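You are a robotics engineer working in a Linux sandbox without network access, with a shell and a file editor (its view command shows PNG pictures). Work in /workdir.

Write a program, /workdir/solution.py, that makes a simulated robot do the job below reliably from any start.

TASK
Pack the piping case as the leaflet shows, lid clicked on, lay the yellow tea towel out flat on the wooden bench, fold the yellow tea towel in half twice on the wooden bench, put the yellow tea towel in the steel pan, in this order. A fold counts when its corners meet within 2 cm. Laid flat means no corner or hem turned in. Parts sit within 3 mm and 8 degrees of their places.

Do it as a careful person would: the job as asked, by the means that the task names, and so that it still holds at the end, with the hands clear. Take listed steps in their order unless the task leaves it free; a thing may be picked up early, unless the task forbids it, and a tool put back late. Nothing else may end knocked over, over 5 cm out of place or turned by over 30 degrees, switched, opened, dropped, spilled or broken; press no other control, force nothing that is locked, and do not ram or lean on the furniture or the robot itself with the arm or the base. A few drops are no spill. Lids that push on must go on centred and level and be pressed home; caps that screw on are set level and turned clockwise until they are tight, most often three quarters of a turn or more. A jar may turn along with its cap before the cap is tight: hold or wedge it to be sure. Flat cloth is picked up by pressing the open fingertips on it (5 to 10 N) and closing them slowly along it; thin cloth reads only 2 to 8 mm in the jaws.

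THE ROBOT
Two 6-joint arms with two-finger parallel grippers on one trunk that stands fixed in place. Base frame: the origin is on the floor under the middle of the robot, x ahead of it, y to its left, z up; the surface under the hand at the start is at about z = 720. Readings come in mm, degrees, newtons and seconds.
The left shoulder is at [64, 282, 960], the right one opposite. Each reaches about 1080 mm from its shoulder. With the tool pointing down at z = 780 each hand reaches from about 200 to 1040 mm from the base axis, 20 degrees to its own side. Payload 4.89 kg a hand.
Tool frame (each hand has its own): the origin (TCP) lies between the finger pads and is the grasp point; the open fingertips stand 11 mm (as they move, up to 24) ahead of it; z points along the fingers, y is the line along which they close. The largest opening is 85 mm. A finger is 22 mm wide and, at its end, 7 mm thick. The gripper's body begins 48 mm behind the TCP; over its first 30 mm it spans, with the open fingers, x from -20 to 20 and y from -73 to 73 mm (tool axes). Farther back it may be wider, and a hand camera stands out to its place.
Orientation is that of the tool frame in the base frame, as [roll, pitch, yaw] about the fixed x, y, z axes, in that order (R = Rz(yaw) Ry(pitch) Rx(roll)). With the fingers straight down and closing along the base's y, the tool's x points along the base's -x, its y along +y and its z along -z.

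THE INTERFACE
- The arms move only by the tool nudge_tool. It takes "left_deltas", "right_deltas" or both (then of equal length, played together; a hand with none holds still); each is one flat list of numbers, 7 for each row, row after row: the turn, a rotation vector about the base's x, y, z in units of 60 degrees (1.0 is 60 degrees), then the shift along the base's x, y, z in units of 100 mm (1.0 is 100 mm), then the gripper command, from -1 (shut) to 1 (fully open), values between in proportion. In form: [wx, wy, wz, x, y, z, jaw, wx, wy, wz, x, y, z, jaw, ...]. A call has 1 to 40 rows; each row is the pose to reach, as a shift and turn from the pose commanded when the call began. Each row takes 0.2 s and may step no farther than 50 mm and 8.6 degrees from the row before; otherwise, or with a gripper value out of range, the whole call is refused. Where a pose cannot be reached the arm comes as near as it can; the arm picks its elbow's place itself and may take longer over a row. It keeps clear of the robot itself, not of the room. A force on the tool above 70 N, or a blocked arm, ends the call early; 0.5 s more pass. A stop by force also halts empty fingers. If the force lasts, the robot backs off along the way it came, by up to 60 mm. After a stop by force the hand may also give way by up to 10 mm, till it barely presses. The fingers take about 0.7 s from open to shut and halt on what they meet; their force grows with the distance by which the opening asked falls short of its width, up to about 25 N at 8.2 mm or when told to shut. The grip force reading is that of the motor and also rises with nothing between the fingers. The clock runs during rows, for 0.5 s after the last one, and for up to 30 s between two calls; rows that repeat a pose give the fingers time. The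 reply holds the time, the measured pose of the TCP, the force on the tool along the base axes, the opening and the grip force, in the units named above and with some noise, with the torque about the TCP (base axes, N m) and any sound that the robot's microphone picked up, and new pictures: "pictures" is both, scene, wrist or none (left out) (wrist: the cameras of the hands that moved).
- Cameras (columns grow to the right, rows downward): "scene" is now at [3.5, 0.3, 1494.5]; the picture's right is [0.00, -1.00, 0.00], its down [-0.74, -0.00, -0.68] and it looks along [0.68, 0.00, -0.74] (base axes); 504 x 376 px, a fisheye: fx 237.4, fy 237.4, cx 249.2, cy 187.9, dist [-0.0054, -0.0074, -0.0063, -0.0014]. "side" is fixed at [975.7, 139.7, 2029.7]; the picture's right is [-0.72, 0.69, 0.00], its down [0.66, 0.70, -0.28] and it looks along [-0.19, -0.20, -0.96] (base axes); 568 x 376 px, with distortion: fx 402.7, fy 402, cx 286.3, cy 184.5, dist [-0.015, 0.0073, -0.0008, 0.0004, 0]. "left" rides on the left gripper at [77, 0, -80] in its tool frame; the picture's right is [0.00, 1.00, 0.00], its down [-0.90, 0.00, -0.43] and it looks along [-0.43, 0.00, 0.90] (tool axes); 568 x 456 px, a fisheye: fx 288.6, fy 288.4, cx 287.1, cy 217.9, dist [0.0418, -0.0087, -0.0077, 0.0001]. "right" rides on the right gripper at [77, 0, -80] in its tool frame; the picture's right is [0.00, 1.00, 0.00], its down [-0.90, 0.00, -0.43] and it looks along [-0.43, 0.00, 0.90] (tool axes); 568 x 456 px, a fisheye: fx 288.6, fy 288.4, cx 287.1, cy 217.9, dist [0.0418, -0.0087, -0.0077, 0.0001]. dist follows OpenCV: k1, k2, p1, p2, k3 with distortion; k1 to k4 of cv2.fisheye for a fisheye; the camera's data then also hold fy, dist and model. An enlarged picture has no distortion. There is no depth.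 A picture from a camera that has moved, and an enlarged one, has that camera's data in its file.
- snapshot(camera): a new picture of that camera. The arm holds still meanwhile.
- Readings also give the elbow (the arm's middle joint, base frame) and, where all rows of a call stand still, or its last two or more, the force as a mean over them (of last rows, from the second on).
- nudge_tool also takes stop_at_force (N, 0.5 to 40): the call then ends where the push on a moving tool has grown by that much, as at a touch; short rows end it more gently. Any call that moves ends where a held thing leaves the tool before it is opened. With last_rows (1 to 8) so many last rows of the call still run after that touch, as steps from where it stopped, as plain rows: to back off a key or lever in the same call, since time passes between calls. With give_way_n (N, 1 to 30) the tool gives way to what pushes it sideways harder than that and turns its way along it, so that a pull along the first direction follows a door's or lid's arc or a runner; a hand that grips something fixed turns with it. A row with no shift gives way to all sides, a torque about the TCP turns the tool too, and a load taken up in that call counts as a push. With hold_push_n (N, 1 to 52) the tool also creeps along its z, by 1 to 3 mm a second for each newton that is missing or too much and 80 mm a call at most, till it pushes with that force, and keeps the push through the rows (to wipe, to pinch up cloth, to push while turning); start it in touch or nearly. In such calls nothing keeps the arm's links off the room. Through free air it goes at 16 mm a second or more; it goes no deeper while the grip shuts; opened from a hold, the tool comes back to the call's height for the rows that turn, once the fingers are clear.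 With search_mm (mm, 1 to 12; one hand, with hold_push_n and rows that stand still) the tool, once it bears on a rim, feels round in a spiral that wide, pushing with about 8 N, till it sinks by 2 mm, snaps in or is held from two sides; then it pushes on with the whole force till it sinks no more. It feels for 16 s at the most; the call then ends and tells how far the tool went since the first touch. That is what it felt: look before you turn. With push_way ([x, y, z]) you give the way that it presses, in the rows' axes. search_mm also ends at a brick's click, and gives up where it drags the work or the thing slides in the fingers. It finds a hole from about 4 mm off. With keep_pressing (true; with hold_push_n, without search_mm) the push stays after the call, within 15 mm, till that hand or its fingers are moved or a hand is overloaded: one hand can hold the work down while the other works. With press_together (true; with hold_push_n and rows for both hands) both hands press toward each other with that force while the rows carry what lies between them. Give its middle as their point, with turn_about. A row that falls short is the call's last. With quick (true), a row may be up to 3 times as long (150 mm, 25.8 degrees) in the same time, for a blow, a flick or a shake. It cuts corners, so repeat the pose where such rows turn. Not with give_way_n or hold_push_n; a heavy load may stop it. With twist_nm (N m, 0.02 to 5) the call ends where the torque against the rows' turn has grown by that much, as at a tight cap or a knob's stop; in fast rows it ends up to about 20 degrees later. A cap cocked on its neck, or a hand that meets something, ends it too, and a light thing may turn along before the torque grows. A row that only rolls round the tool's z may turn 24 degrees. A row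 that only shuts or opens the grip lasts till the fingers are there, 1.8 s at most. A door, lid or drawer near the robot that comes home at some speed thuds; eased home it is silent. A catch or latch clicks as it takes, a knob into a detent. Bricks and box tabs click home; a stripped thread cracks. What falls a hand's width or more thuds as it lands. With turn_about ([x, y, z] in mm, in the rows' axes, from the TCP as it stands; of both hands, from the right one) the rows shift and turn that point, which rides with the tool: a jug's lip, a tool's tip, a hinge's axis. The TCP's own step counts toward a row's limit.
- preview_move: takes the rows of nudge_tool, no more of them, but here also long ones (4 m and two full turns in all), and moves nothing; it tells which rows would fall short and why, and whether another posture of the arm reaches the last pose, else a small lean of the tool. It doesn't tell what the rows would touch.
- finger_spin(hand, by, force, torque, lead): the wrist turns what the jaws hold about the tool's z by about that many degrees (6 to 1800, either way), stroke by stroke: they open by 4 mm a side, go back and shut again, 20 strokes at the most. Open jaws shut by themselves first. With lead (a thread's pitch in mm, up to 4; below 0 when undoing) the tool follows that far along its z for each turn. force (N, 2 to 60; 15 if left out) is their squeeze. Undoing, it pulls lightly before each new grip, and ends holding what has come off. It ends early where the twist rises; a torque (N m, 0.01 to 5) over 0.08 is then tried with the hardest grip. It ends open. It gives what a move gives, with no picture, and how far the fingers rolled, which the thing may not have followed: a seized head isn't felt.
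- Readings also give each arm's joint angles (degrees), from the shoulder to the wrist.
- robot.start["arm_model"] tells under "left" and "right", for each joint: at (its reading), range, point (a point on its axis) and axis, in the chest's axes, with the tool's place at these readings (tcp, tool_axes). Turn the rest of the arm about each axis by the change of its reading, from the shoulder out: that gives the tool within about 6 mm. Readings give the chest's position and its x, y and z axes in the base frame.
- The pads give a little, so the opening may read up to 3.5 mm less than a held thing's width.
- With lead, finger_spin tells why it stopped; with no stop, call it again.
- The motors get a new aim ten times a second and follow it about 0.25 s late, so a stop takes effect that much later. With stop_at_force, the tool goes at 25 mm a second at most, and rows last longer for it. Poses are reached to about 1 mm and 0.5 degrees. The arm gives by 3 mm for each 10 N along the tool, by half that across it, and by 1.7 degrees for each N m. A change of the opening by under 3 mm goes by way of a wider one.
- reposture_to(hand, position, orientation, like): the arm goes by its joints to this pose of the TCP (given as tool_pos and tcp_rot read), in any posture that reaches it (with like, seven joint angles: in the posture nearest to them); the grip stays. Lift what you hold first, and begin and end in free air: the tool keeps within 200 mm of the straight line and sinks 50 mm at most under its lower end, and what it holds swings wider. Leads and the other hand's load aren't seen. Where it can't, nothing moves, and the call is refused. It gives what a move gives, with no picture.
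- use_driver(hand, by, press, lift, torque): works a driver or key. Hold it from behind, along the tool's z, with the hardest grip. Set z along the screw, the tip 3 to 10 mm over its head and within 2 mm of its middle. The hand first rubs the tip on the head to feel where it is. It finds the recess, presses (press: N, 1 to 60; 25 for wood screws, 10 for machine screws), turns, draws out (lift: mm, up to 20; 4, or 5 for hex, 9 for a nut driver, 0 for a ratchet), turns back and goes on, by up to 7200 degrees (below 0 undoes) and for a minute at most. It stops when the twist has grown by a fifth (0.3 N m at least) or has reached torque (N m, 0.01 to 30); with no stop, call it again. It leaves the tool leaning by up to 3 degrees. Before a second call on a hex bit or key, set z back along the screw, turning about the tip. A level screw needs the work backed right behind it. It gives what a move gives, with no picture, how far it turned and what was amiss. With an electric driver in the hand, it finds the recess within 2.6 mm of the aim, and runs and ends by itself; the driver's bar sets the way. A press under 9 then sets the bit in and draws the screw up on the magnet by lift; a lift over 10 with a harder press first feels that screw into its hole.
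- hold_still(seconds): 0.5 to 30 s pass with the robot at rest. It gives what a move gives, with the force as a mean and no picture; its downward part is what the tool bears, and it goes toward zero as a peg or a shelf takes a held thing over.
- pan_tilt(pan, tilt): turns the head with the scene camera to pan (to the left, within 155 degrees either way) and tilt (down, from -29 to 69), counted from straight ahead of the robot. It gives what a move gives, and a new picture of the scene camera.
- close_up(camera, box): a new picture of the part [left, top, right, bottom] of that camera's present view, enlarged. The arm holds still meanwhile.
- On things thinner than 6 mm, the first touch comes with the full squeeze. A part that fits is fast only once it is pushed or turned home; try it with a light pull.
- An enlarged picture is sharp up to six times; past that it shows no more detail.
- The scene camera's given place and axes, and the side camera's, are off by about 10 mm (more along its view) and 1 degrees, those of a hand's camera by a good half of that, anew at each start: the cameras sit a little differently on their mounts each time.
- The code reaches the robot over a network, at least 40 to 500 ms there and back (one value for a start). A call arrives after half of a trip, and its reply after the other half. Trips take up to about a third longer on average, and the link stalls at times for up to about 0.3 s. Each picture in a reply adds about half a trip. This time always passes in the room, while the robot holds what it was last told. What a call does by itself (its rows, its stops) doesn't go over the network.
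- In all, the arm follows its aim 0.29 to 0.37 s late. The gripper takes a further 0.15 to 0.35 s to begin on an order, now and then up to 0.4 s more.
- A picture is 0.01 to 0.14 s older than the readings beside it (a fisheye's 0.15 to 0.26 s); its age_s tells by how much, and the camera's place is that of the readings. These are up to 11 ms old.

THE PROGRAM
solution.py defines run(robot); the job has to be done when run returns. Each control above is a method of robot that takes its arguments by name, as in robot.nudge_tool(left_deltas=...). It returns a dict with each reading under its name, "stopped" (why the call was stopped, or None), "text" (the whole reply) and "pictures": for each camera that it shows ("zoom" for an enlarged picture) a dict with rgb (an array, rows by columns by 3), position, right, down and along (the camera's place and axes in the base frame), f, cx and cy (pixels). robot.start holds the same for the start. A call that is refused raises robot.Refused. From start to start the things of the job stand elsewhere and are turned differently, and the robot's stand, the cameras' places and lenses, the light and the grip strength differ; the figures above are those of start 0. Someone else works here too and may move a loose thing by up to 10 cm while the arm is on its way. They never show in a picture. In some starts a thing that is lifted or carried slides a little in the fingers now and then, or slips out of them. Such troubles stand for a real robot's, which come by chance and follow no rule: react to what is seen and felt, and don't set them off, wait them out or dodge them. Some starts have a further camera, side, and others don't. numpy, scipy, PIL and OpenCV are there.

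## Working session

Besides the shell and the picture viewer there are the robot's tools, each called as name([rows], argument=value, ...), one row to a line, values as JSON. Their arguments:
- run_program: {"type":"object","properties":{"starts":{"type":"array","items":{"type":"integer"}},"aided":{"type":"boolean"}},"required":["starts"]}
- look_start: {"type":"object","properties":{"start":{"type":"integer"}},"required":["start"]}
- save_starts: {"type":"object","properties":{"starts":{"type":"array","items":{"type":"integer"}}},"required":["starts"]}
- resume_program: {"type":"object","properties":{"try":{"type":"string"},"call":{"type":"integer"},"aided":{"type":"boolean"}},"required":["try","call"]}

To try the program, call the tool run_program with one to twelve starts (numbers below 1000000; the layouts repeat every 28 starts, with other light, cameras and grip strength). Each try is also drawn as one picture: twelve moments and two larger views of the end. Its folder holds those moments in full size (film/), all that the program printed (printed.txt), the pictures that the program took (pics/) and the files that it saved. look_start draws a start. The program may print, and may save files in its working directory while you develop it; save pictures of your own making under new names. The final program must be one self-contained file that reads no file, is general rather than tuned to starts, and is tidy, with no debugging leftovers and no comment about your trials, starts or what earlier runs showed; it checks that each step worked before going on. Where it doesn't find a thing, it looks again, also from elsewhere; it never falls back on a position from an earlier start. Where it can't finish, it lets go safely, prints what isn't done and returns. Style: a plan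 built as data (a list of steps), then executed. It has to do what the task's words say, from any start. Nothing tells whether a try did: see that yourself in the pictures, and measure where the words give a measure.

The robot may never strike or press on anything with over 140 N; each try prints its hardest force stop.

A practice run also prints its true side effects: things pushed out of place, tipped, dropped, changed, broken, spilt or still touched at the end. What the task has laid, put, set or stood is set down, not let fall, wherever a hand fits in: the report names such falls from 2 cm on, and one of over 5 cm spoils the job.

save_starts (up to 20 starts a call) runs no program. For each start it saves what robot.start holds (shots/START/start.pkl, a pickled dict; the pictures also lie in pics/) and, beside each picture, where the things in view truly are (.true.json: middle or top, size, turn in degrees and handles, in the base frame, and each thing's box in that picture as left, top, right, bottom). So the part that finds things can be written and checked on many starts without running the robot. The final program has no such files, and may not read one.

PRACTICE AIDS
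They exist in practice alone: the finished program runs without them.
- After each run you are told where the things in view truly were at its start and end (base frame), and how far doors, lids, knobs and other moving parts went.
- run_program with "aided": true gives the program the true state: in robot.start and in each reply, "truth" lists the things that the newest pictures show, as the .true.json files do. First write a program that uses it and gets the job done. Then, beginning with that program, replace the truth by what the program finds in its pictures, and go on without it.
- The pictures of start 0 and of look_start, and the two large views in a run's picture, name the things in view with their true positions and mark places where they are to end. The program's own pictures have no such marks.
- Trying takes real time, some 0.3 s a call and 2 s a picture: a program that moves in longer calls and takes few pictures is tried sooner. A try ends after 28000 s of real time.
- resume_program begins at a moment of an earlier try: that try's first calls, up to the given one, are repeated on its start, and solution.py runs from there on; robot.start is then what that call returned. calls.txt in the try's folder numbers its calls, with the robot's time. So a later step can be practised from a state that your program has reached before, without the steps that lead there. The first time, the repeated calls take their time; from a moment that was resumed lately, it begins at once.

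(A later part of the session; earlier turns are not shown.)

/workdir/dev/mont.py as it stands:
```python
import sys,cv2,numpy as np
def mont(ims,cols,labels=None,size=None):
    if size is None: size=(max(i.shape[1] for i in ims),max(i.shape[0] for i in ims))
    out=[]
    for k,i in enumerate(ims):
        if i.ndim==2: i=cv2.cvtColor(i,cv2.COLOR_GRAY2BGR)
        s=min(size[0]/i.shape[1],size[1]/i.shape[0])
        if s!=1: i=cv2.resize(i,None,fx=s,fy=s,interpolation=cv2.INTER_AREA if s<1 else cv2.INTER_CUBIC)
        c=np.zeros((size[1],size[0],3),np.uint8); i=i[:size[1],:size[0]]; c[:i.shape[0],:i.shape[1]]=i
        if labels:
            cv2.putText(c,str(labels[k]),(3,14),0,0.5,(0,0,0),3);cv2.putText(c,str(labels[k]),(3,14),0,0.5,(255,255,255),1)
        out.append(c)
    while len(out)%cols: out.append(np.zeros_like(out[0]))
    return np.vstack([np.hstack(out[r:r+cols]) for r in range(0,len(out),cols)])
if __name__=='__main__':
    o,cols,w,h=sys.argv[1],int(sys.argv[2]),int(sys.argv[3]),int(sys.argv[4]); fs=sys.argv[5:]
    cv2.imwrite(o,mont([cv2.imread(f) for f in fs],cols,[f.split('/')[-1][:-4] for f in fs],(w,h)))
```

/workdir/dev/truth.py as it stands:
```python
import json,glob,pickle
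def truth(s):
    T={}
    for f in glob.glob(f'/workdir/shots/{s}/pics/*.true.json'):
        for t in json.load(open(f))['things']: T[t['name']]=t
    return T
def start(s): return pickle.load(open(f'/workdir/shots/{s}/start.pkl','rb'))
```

```bash
cd /workdir && cat src/a_base.py src/b_kin.py src/c_body.py
```

```text
import math
import time
from dataclasses import dataclass, field

import cv2
import numpy as np
from scipy import ndimage
from scipy.optimize import least_squares, linear_sum_assignment
from scipy.spatial.transform import Rotation

HANDS = ("left", "right")
UP = np.array([0.0, 0.0, 1.0])
FULL_OPENING = 85.0


class Failed(Exception):
    """A step could not be done."""


# ---------------------------------------------------------------- geometry

def unit(v):
    v = np.asarray(v, float)
    return v / max(np.linalg.norm(v), 1e-9)


def dist(a, b):
    return float(np.linalg.norm(np.asarray(a, float) - np.asarray(b, float)))


def wrap(angle, period=360.0):
    return (angle + period / 2) % period - period / 2


def heading(angle):
    return np.array([math.cos(math.radians(angle)), math.sin(math.radians(angle)), 0.0])


def bearing(v):
    return math.degrees(math.atan2(v[1], v[0]))


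def at_height(xy, z):
    return np.array([xy[0], xy[1], z], float)


def turn(axis, angle):
    return Rotation.from_rotvec(unit(axis) * angle, degrees=True).as_matrix()


def turn_between(r0, r1):
    """Rotation vector in degrees, in base axes, that takes r0 to r1."""
    return Rotation.from_matrix(r1 @ r0.T).as_rotvec(degrees=True)


def pointing_down(yaw, lean=0.0):
    """Tool axes with the camera looking along `yaw`; a positive lean swings the fingers that way."""
    return turn(UP, yaw) @ turn([0, 1, 0], -lean) @ np.diag([-1.0, 1.0, -1.0])


def finger_reach(opening):
    """How far the fingertips stand ahead of the TCP."""
    return 24.0 - 13.2 * (max(opening - 12.0, 0.0) / 73.0) ** 2.2


@dataclass
class Pose:
    p: np.ndarray
    r: np.ndarray

    def shifted(self, by):
        return Pose(self.p + np.asarray(by, float), self.r)

    def advanced(self, by):
        return Pose(self.p + self.r[:, 2] * by, self.r)

    def toward(self, other, share):
        spin = Rotation.from_rotvec(turn_between(self.r, other.r) * share, degrees=True)
        return Pose(self.p + (other.p - self.p) * share, spin.as_matrix() @ self.r)

    def to_base(self, points):
        return np.asarray(points, float) @ self.r.T + self.p

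    def to_local(self, points):
        return (np.asarray(points, float) - self.p) @ self.r


def stacked(poses):
    return np.array([q.p for q in poses]), np.array([q.r for q in poses])


def line(start, goal, step=15.0):
    """Closely spaced poses after start, up to goal."""
    count = int(max(dist(start.p, goal.p) / step, np.linalg.norm(turn_between(start.r, goal.r)) / 5)) + 1
    return [start.toward(goal, (k + 1) / count) for k in range(count)]


def other(hand):
    return HANDS[1 - HANDS.index(hand)]
# ---------------------------------------------------------------- the arms' kinematics

class Arm:
    """Closed-form kinematics of one arm, elbow up and wrist outward as it starts."""

    UPPER, FORE, OFFSET, WRIST, TOOL = 425.0, 392.0, 134.0, 100.0, 242.0
    JOINT_MARGIN = np.array([3.0, 3.0, 12.0, 4.0, 3.0, 3.0])
    WRIST_BEND = (18.0, 158.0)

    def __init__(self, hand, start):
        model = start["arm_model"][hand]
        self.mirror = np.array([1.0, 1.0 if hand == "left" else -1.0, 1.0])
        self.base = np.array(start["chest position"]) + model["point"][0]
        ranges = np.delete(np.array(model["range"]), 2, axis=0)
        self.low = ranges[:, 0] + self.JOINT_MARGIN
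        self.high = ranges[:, 1] - self.JOINT_MARGIN
        self.low[4], self.high[4] = self.WRIST_BEND

    def solve(self, p, r):
        """For n poses: joint angles (n, 6), whether each is within reach, and the joints' places (n, 6, 3)."""
        x, z = r[:, :, 0] * self.mirror, r[:, :, 2] * self.mirror
        wrist = (p - self.base) * self.mirror - self.TOOL * z
        span = np.maximum(np.hypot(wrist[:, 0], wrist[:, 1]), 1.0)
        swing = np.arctan2(wrist[:, 1], wrist[:, 0]) + np.arcsin(np.minimum(self.OFFSET / span, 1.0))
        out = np.stack([np.cos(swing), np.sin(swing), 0 * swing], 1)
        side = np.cross(UP, out)
        link = np.cross(z, side)
        link /= np.maximum(np.linalg.norm(link, axis=1, keepdims=True), 1e-9)
        knuckle = wrist - self.WRIST * link + self.OFFSET * side
        ahead, above = np.sum(knuckle * out, 1), knuckle[:, 2]
        cosine = (ahead ** 2 + above ** 2 - self.UPPER ** 2 - self.FORE ** 2) / (2 * self.UPPER * self.FORE)
        bend = np.arccos(np.clip(cosine, -1, 1))
        rise = np.arctan2(ahead, above) - np.arctan2(self.FORE * np.sin(bend), self.UPPER + self.FORE * np.cos(bend))
        pitch = np.degrees(rise + bend - np.arctan2(np.sum(link * out, 1), link[:, 2])) + 90
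        roll = np.arctan2(np.sum(np.cross(link, x) * z, 1), -np.sum(link * x, 1))
        joints = np.stack([-np.degrees(swing), np.degrees(rise), np.degrees(bend), wrap(pitch - 104) + 104,
                           np.degrees(np.arccos(np.clip(-np.sum(z * side, 1), -1, 1))), np.degrees(roll)], 1)
        fits = np.all((joints >= self.low) & (joints <= self.high), 1) & (span > self.OFFSET + 60)
        elbow = self.UPPER * (np.sin(rise)[:, None] * out + np.cos(rise)[:, None] * UP)
        inward = -self.OFFSET * side
        places = np.stack([inward, elbow + inward, elbow, knuckle, knuckle + inward, wrist], 1)
        return joints, fits, places * self.mirror + self.base

    def joints(self, pose):
        return self.solve(pose.p[None], pose.r[None])[0][0]

    def pose(self, joints):
        swing, rise, bend, pitch, lean, roll = joints
        out = heading(-swing)
        side = np.cross(UP, out)
        upper, fore, link = (turn(side, a) @ UP for a in (rise, rise + bend, rise + bend + 90 - pitch))
        z = turn(link, lean) @ -side
        x = turn(-z, roll) @ -link
        p = self.UPPER * upper + self.FORE * fore - self.OFFSET * side + self.WRIST * link + self.TOOL * z
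        x, z = x * self.mirror, z * self.mirror
        return Pose(p * self.mirror + self.base, np.column_stack([x, np.cross(z, x), z]))

    def fits(self, poses):
        """Which of these poses are within reach."""
        return self.solve(*stacked(poses))[1]

    def follows(self, poses):
        """Whether the arm can follow these closely spaced poses without a jump of any joint."""
        joints, fits, _ = self.solve(*stacked(poses))
        return bool(fits[1:].all() and np.abs(np.diff(joints, axis=0, prepend=joints[:1])).max() < 45)

    def swing(self, start, goal):
        """The poses passed when all joints turn evenly from start to goal."""
        first, last = self.joints(start), self.joints(goal)
        count = int(np.abs(last - first).max() / 3) + 2
        return [self.pose(first + (last - first) * s) for s in np.linspace(0, 1, count + 1)[1:-1]] + [goal]
# ---------------------------------------------------------------- keeping clear of things

@dataclass
class Box:
    pose: Pose
    size: np.ndarray

    @staticmethod
    def standing(xy, yaw, size, floor):
        return Box(Pose(at_height(xy, floor + size[2] / 2), turn(UP, yaw)), np.array(size, float))

    @property
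    def yaw(self):
        return bearing(self.pose.r[:, 0])

    @property
    def top(self):
        return self.pose.p[2] + self.size[2] / 2

    def distance(self, points):
        """Signed distance of points from the box."""
        beyond = np.abs(self.pose.to_local(points)) - self.size / 2
        return np.linalg.norm(np.maximum(beyond, 0), axis=-1) + np.minimum(beyond.max(-1), 0)

    def plan_distance(self, points):
        """Signed distance from the box's outline, seen from above."""
        beyond = np.abs((np.asarray(points)[..., :2] - self.pose.p[:2]) @ self.pose.r[:2, :2]) - self.size[:2] / 2
        return np.linalg.norm(np.maximum(beyond, 0), axis=-1) + np.minimum(beyond.max(-1), 0)

    def outline(self, z=None):
        signs = np.array([[1, 1, 1], [-1, 1, 1], [-1, -1, 1], [1, -1, 1]])
        corners = self.pose.to_base(signs * self.size / 2)
        if z is not None:
            corners[:, 2] = z
        return corners


def hand_spheres(opening):
    """The gripper and its camera as rows of x, y, z, radius in the tool frame."""
    end, half = finger_reach(opening), opening / 2
    finger = [(x, half + 3.5, end - 4.5, 4.5) for x in (-7, 0, 7)]
    finger += [(x, half + y, end - back, r) for x in (-6, 6) for y, back, r in ((5, 16, 5.5), (6, 29, 6.5))]
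    finger += [(0, half + 9, end - 45, 12), (0, 22 + 0.8 * half, end - 62, 16), (0, 41 + 0.36 * half, -70, 18),
               (0, 14, -72, 23)]
    camera = [(80, 9, -88, 19), (80, -9, -88, 19), (52, 0, -104, 16)]
    stem = [(0, 0, -108, 38), (0, 0, -140, 39), (0, 0, -172, 40), (0, 0, -205, 42)]
    return np.array(finger + [(x, -y, z, r) for x, y, z, r in finger] + camera + stem, float)


def body_spheres(arm, poses, opening, load=()):
    """Centres (poses, spheres, 3) and radii of a whole arm; `load` holds spheres that ride with the tool."""
    p, r = stacked(poses)
    riding = np.vstack([hand_spheres(opening), np.reshape(load, (-1, 4))])
    centres, radii = [np.einsum("nij,sj->nsi", r, riding[:, :3]) + p[:, None]], [riding[:, 3]]
    places = arm.solve(p, r)[2]
    for first, last, shares, radius in ((0, 1, np.linspace(0, 1, 7), 66), (2, 3, np.linspace(0, 1, 9), 50),
                                        (3, 4, (0.4, 0.8, 1.15), 46), (4, 5, (0.5, 1.0, 1.2), 46)):
        for share in shares:
            centres.append(places[:, None, first] * (1 - share) + places[:, None, last] * share)
            radii.append([radius])
    return np.concatenate(centres, 1), np.concatenate(radii)


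def gap_between(first, second):
    """For each pose, the least gap between two sets of spheres, leaving out the small ones."""
    (a, ra), (b, rb) = first, second
    a, ra, b, rb = a[:, ra > 6], ra[ra > 6], b[:, rb > 6], rb[rb > 6]
    squares = np.sum(a * a, 2)[:, :, None] + np.sum(b * b, 2)[:, None] - 2 * a @ b.transpose(0, 2, 1)
    return (np.sqrt(np.maximum(squares, 0)) - ra[:, None] - rb).min((1, 2))
```

```bash
cd /workdir && cat src/d_rig.py src/e_cam.py; cat dev/build.py dev/lib.py
```

```text
# ---------------------------------------------------------------- moving the robot

class Dropped(Failed):
    """What a hand held has left it."""


class Blocked(Failed):
    """A move is not possible, or did not get to its end."""


@dataclass
class Outcome:
    touched: bool
    sounds: str


class Rig:
    """The robot's controls, with a record of where its arms are and what they have to keep clear of."""

    ARM_GAP = 14.0

    def __init__(self, robot):
        self.robot = robot
        self.reading = robot.start
        self.arms = {hand: Arm(hand, robot.start) for hand in HANDS}
        self.opening = {hand: self.width(hand) if self.width(hand) > 8 else 0.0 for hand in HANDS}
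        self.mounts = {camera: np.zeros(6) for camera in HANDS + ("scene",)}
        self.floor = 720.0
        chest = np.array(robot.start["chest position"])
        self.things = {"trunk": Box(Pose(chest + [-40, 0, 0], np.eye(3)), np.array([200.0, 200.0, 1300.0]))}

    # ---- readings

    def pose(self, hand):
        axes = Rotation.from_euler("xyz", self.reading[hand + "_tcp_rot"], degrees=True).as_matrix()
        return Pose(np.array(self.reading[hand + "_tool_pos"], float), axes)

    def fingertips(self, hand):
        return self.pose(hand).advanced(finger_reach(self.width(hand))).p

    def width(self, hand):
        return float(self.reading[hand + "_gripper_width"])

    def force(self, hand):
        return np.array(self.reading.get(hand + "_mean force", self.reading[hand + "_ft_force"]), float)

    def look(self, camera):
        """A new picture, with the robot's own parts marked as hidden."""
        return self._view(camera, self.robot.snapshot(camera=camera)["pictures"][camera])

    def close_up(self, camera, box):
        reply = self.robot.close_up(camera=camera, box=[int(round(v)) for v in box])
        return self._view(camera, reply["pictures"]["zoom"])

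    def _view(self, camera, picture):
        view = View(picture, self.mounts[camera])
        for hand in HANDS:
            centres, radii = body_spheres(self.arms[hand], [self.pose(hand)], self.width(hand))
            view.hide(centres[0], radii)
        if camera in HANDS:
            view.hide_gripper(self.pose(camera), self.width(camera))
        return view

    # ---- what is in the way

    def clearance(self, hand, poses, opening=None, load=(), ignore=()):
        """For each pose, the least gap between the arm and the room."""
        opening = self.opening[hand] if opening is None else opening
        centres, radii = body_spheres(self.arms[hand], poses, opening, load)
        gaps = centres[..., 2] - self.floor
        if "bench" in ignore:
            gaps = np.where(radii > 7, gaps, np.inf)
        for name, box in self.things.items():
            if name not in ignore:
                gaps = np.minimum(gaps, box.distance(centres))
        return (gaps - radii).min(1)

    def arm_gap(self, tracks):
        """For each row of the hands' tracks, the gap between the arms; a hand without a track stands still."""
        return gap_between(*(body_spheres(self.arms[hand], tracks.get(hand, [self.pose(hand)]), self.opening[hand])
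                             for hand in HANDS))

    def can_follow(self, hand, poses, margin, with_other=True, **how):
        if not self.arms[hand].follows(poses) or self.clearance(hand, poses, **how).min() < margin:
            return False
        return not with_other or self.arm_gap({hand: poses}).min() > self.ARM_GAP

    # ---- moves

    def play(self, rows, **options):
        """Sends rows of (pose, opening) for one hand or both, in as many calls as it takes."""
        origin = {hand: self.pose(hand) for hand in rows}
        count, sounds = len(next(iter(rows.values()))), ""
        for first in range(0, count, 40):
            deltas = {}
            for hand, track in rows.items():
                numbers = []
                for pose, opening in track[first:first + 40]:
                    numbers += [*turn_between(origin[hand].r, pose.r) / 60, *(pose.p - origin[hand].p) / 100,
                                np.clip(2 * opening / FULL_OPENING - 1, -1, 1)]
                    self.opening[hand] = opening
                deltas[hand + "_deltas"] = [float(v) for v in numbers]
                origin[hand] = pose
            reply = self.reading = self.robot.nudge_tool(pictures="none", **deltas, **options)
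            sounds += " ".join(text for text in reply["text"].splitlines() if "sound" in text or "heard" in text)
            stopped = reply["stopped"] or ""
            if "as much as was asked" in stopped:
                return Outcome(True, sounds)
            if "held thing" in stopped:
                raise Dropped(stopped)
            if stopped or "out of reach" in reply["text"]:
                raise Blocked(stopped or "a pose was out of reach")
        return Outcome(False, sounds)

    def move(self, tracks, speed=45.0, opening=None, settle=0, **options):
        """Follows waypoints, as many for each hand, at up to `speed` mm a row, easing in and out."""
        tracks = {hand: [self.pose(hand)] + list(track) for hand, track in tracks.items()}
        legs = np.max([[max(dist(a.p, b.p) / speed, np.linalg.norm(turn_between(a.r, b.r)) / 7.5, 1e-6)
                        for a, b in zip(track, track[1:])] for track in tracks.values()], 0)
        marks = np.concatenate([[0], np.cumsum(legs)])
        ramp = [0.4, 0.75] if speed > 12 and marks[-1] > 1.5 else []
        steps = ramp + [1.0] * max(math.ceil(marks[-1] - 2 * sum(ramp)), 0 if ramp else 1) + ramp[::-1]
        places = np.interp(np.cumsum(steps) / sum(steps) * marks[-1], marks, np.arange(len(marks)))
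        rows = {}
        for hand, track in tracks.items():
            jaw = self.opening[hand] if opening is None else opening
            legs = np.minimum(places.astype(int), len(track) - 2)
            rows[hand] = [(track[k].toward(track[k + 1], s - k), jaw) for k, s in zip(legs, places)]
            rows[hand] += rows[hand][-1:] * settle
        return self.play(rows, **options)

    def shift(self, hand, by, **how):
        return self.move({hand: [self.pose(hand).shifted(by)]}, **how)

    def jaws(self, hands, opening, over=1, wait=0, **options):
        """Opens or shuts the fingers evenly over some rows, in place."""
        return self.play({hand: [(self.pose(hand), self.opening[hand] + (opening - self.opening[hand]) * min(k / over, 1))
                                 for k in range(1, over + wait + 1)] for hand in hands}, **options)

    def route(self, hand, goal, start=None, margin=12.0, with_other=True, **how):
        """A clear way to goal, as low as will do; None if there is none."""
        arm, start = self.arms[hand], start or self.pose(hand)
        ends = self.clearance(hand, [start, goal], **how)
        if not arm.fits([goal])[0] or ends[1] < 0:
            return None
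        for level in self.floor + np.array([0, 90, 130, 180, 250, 330, 420]):
            up, down = self._raised(arm, start, level), self._raised(arm, goal, level)
            if up is None or down is None:
                continue
            rise, across, fall = [start] + line(start, up), arm.swing(up, down), line(down, goal)
            path = rise + across + fall
            needed = np.minimum(margin, [min(ends[k] + 0.15 * dist(q.p, end.p) - 1 for k, end in enumerate((start, goal)))
                                         for q in path])
            if self.can_follow(hand, path, -np.inf, with_other, **how) and \
                    (self.clearance(hand, path, **how) >= needed).all():
                return path[1:]
        return None

    @staticmethod
    def _raised(arm, pose, level):
        """The pose lifted to a level, and drawn in or out as far as the arm needs to reach it."""
        if pose.p[2] >= level:
            return pose
        inward = unit((arm.base - pose.p) * [1, 1, 0])
        options = [Pose(at_height(pose.p + inward * by, level), pose.r) for by in (0, 20, 45, 80, 130, 200, -40, -90)]
        fits = arm.fits(options)
        return options[int(np.argmax(fits))] if fits.any() else None

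    def travel(self, hand, goal, speed=45.0, opening=None, settle=0, **how):
        widest = max(self.opening[hand], opening or 0)
        path = self.route(hand, goal, opening=widest, **how)
        if path is None and self.is_empty(other(hand)) and not self.is_parked(other(hand)):
            self.park(other(hand))
            path = self.route(hand, goal, opening=widest, **how)
        if path is None:
            raise Blocked(f"the {hand} hand has no clear way")
        self.move({hand: path}, speed, opening, settle)

    def is_empty(self, hand):
        return self.opening[hand] > 5

    def resting_pose(self, hand):
        arm = self.arms[hand]
        return Pose(arm.base + np.array([330, 170, 170]) * arm.mirror, pointing_down(20 * arm.mirror[1]))

    def is_parked(self, hand):
        return dist(self.pose(hand).p, self.resting_pose(hand).p) < 10

    def park(self, hand):
        if not self.is_parked(hand):
            path = self.route(hand, self.resting_pose(hand))
            if path is None:
                raise Blocked(f"the {hand} hand has no clear way back")
            self.move({hand: path})
# ---------------------------------------------------------------- pictures

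@dataclass
class Sheet:
    """A level grid of pixels: columns along the frame's x, rows along its y."""

    frame: Pose
    size: tuple
    scale: float

    @staticmethod
    def around(centre, size, scale, yaw=0.0):
        return Sheet(Pose(np.array(centre, float), turn(UP, yaw)), size, scale)

    @property
    def shape(self):
        return int(self.size[1] / self.scale), int(self.size[0] / self.scale)

    def to_base(self, pixels):
        flat = (np.asarray(pixels, float) - (np.array(self.shape[::-1]) - 1) / 2) * self.scale
        return self.frame.p + flat @ self.frame.r[:, :2].T

    def to_pixels(self, points):
        flat = (np.asarray(points, float)[..., :2] - self.frame.p[:2]) @ self.frame.r[:2, :2]
        return flat / self.scale + (np.array(self.shape[::-1]) - 1) / 2

    def points(self):
        return self.to_base(np.dstack(np.meshgrid(np.arange(self.shape[1]), np.arange(self.shape[0]))))


class View:
    """A picture and its camera. `mount` is the camera's measured offset from where it is said to be."""

    def __init__(self, picture, mount):
        self.rgb = np.ascontiguousarray(picture["rgb"])
        axes = np.column_stack([picture["right"], picture["down"], picture["along"]])
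        self.given = Pose(np.array(picture["position"], float), Rotation.from_matrix(axes).as_matrix())
        self.focal = np.array([picture["f"], picture.get("fy", picture["f"])], float)
        self.centre = np.array([picture["cx"], picture["cy"]], float)
        self.fisheye = np.array(picture["dist"], float) if picture.get("model") == "fisheye" else None
        self.remount(mount)
        self.hidden = np.zeros(self.rgb.shape[:2], np.uint8)
        if self.fisheye is not None:
            rows, columns = np.indices(self.hidden.shape)
            self.hidden[np.hypot(columns - self.centre[0], rows - self.centre[1]) > 0.98 * self.focal[0]] = 1

    def remount(self, mount):
        self.pose = Pose(self.given.to_base(mount[:3]),
                         self.given.r @ Rotation.from_rotvec(mount[3:], degrees=True).as_matrix())

    def _bent(self, angle):
        return angle * np.polyval([*self.fisheye[::-1], 1.0], angle ** 2)

    def project(self, points):
        local = self.pose.to_local(points)
        if self.fisheye is None:
            return local[..., :2] / np.maximum(local[..., 2:], 1e-3) * self.focal + self.centre
        aside = np.maximum(np.linalg.norm(local[..., :2], axis=-1, keepdims=True), 1e-9)
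        angle = np.arctan2(aside, local[..., 2:])
        return local[..., :2] / aside * np.where(angle < 1.3, self._bent(angle), 2 * angle) * self.focal + self.centre

    def rays(self, pixels):
        flat = (np.asarray(pixels, float) - self.centre) / self.focal
        if self.fisheye is None:
            local = np.concatenate([flat, np.ones_like(flat[..., :1])], -1)
        else:
            aside = np.maximum(np.linalg.norm(flat, axis=-1, keepdims=True), 1e-9)
            angles = np.linspace(0, 1.3, 400)
            angle = np.interp(aside, self._bent(angles), angles)
            local = np.concatenate([flat / aside * np.sin(angle), np.cos(angle)], -1)
        return (local / np.linalg.norm(local, axis=-1, keepdims=True)) @ self.pose.r.T

    def on_level(self, pixels, z):
        rays = self.rays(pixels)
        return self.pose.p + rays * (z - self.pose.p[2]) / np.minimum(rays[..., 2:], -1e-3)

    def sample(self, image, pixels, nearest=False, outside=0):
        """The image's values at any array of pixel places."""
        pixels = np.asarray(pixels, np.float32)
        grid = pixels if pixels.ndim == 3 else pixels.reshape(-1, 1, 2)
        values = cv2.remap(image, grid, None, cv2.INTER_NEAREST if nearest else cv2.INTER_LINEAR,
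                           borderMode=cv2.BORDER_CONSTANT, borderValue=outside)
        return values.reshape(pixels.shape[:-1] + image.shape[2:])

    def sees(self, points):
        return self.sample(self.hidden, self.project(points), nearest=True, outside=1) == 0

    def flatten(self, sheet, image=None):
        """The picture as it would lie on the sheet, and where on the sheet it sees anything."""
        pixels = self.project(sheet.points())
        seen = self.sample(self.hidden, pixels, nearest=True, outside=1) == 0
        return self.sample(self.rgb if image is None else image, pixels), seen

    def box_around(self, points):
        """The square of pixels that holds these points, moved into the picture."""
        pixels = self.project(points)
        low, high, limit = pixels.min(0), pixels.max(0), np.array(self.rgb.shape[1::-1]) - 1
        side = min(max((high - low).max(), limit[0] / 6), limit.min())
        corner = np.clip((low + high - side) / 2, 0, limit - side)
        return [*corner, *(corner + side)]

    def hide(self, centres, radii):
        """Marks what lies behind these spheres as hidden."""
        ring = np.stack([np.cos(np.arange(12) * np.pi / 6), np.sin(np.arange(12) * np.pi / 6)], 1)
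        for centre, radius in zip(centres, radii):
            away = centre - self.pose.p
            if np.linalg.norm(away) > max(1.5 * radius, 135) and unit(away) @ self.pose.r[:, 2] > 0.3:
                across = unit(np.cross(away, self.pose.r[:, 0]))
                self._hide_hull(centre + ring @ np.array([across, unit(np.cross(away, across))]) * (1.15 * radius + 4))

    def hide_gripper(self, tool, opening):
        """Marks what lies behind the camera's own gripper as hidden."""
        end, half = finger_reach(opening), opening / 2
        for side in (-1, 1):
            stations = [(13, half - 2, half + 10, end + 2), (14, half - 2, half + 19, end - 36),
                        (21, 0.6 * half - 2, 38 + 0.9 * half, end - 62), (23, 0, 64 + 0.4 * half, -75)]
            for pair in zip(stations, stations[1:]):
                self._hide_hull(tool.to_base([(x * s, y * side, z) for x, inner, outer, z in pair
                                              for s in (-1, 1) for y in (inner, outer)]))
        self._hide_hull(tool.to_base([(x, y, z) for x in (-22, 22) for y in (-34, 34) for z in (-45, -75)]))

    def _hide_hull(self, points):
        pixels = np.clip(self.project(points), -3000, 3000).astype(np.int32)
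        cv2.fillConvexPoly(self.hidden, cv2.convexHull(pixels), 1)


def camera_pose(target, distance, yaw, slant=0.0, aim=14.0):
    """The tool pose from which its camera sees `target` that far away, `slant` degrees off straight down
    toward `yaw`, and `aim` degrees above the picture's middle, well clear of the fingers."""
    axes = pointing_down(yaw, slant + aim - 25.5)
    sight = heading(yaw) * math.sin(math.radians(slant)) - UP * math.cos(math.radians(slant))
    return Pose(np.asarray(target, float) - sight * distance - axes @ [77.0, 0.0, -80.0], axes)
import sys,glob
fs=sys.argv[1:]
src=sorted(glob.glob('/workdir/src/*.py'))
if fs and fs[0]=='-b': src=src[:2]; fs=fs[1:]
txt='\n\n'.join(open(f).read().rstrip('\n')+'\n' for f in src+['/workdir/exp/'+f+'.py' for f in fs])
open('/workdir/solution.py','w').write(txt); compile(txt,'solution.py','exec'); print(len(txt.splitlines()),'lines')
import sys,glob,json,pickle,os
sys.path.insert(0,'/workdir/dev')
from truth import truth,start
from mont import mont
for f in sorted(glob.glob('/workdir/src/*.py')): exec(compile(open(f).read(),f,'exec'))
def bgr(i): return np.ascontiguousarray(i[...,::-1])
def show(ims,cols,labels=None,size=None,out='/workdir/view/a.png'): cv2.imwrite(out,mont([bgr(i) if i.ndim==3 else i for i in ims],cols,labels,size))
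def loadpic(png):
    d=json.load(open(png[:-3]+'json')); d['rgb']=bgr(cv2.imread(png)); return d
class Still:
    """fake robot that only returns the start pictures"""
    def __init__(s,n): s.start=start(n)
    def snapshot(s,camera): return {'pictures':{camera:s.start['pictures'][camera]}}
```

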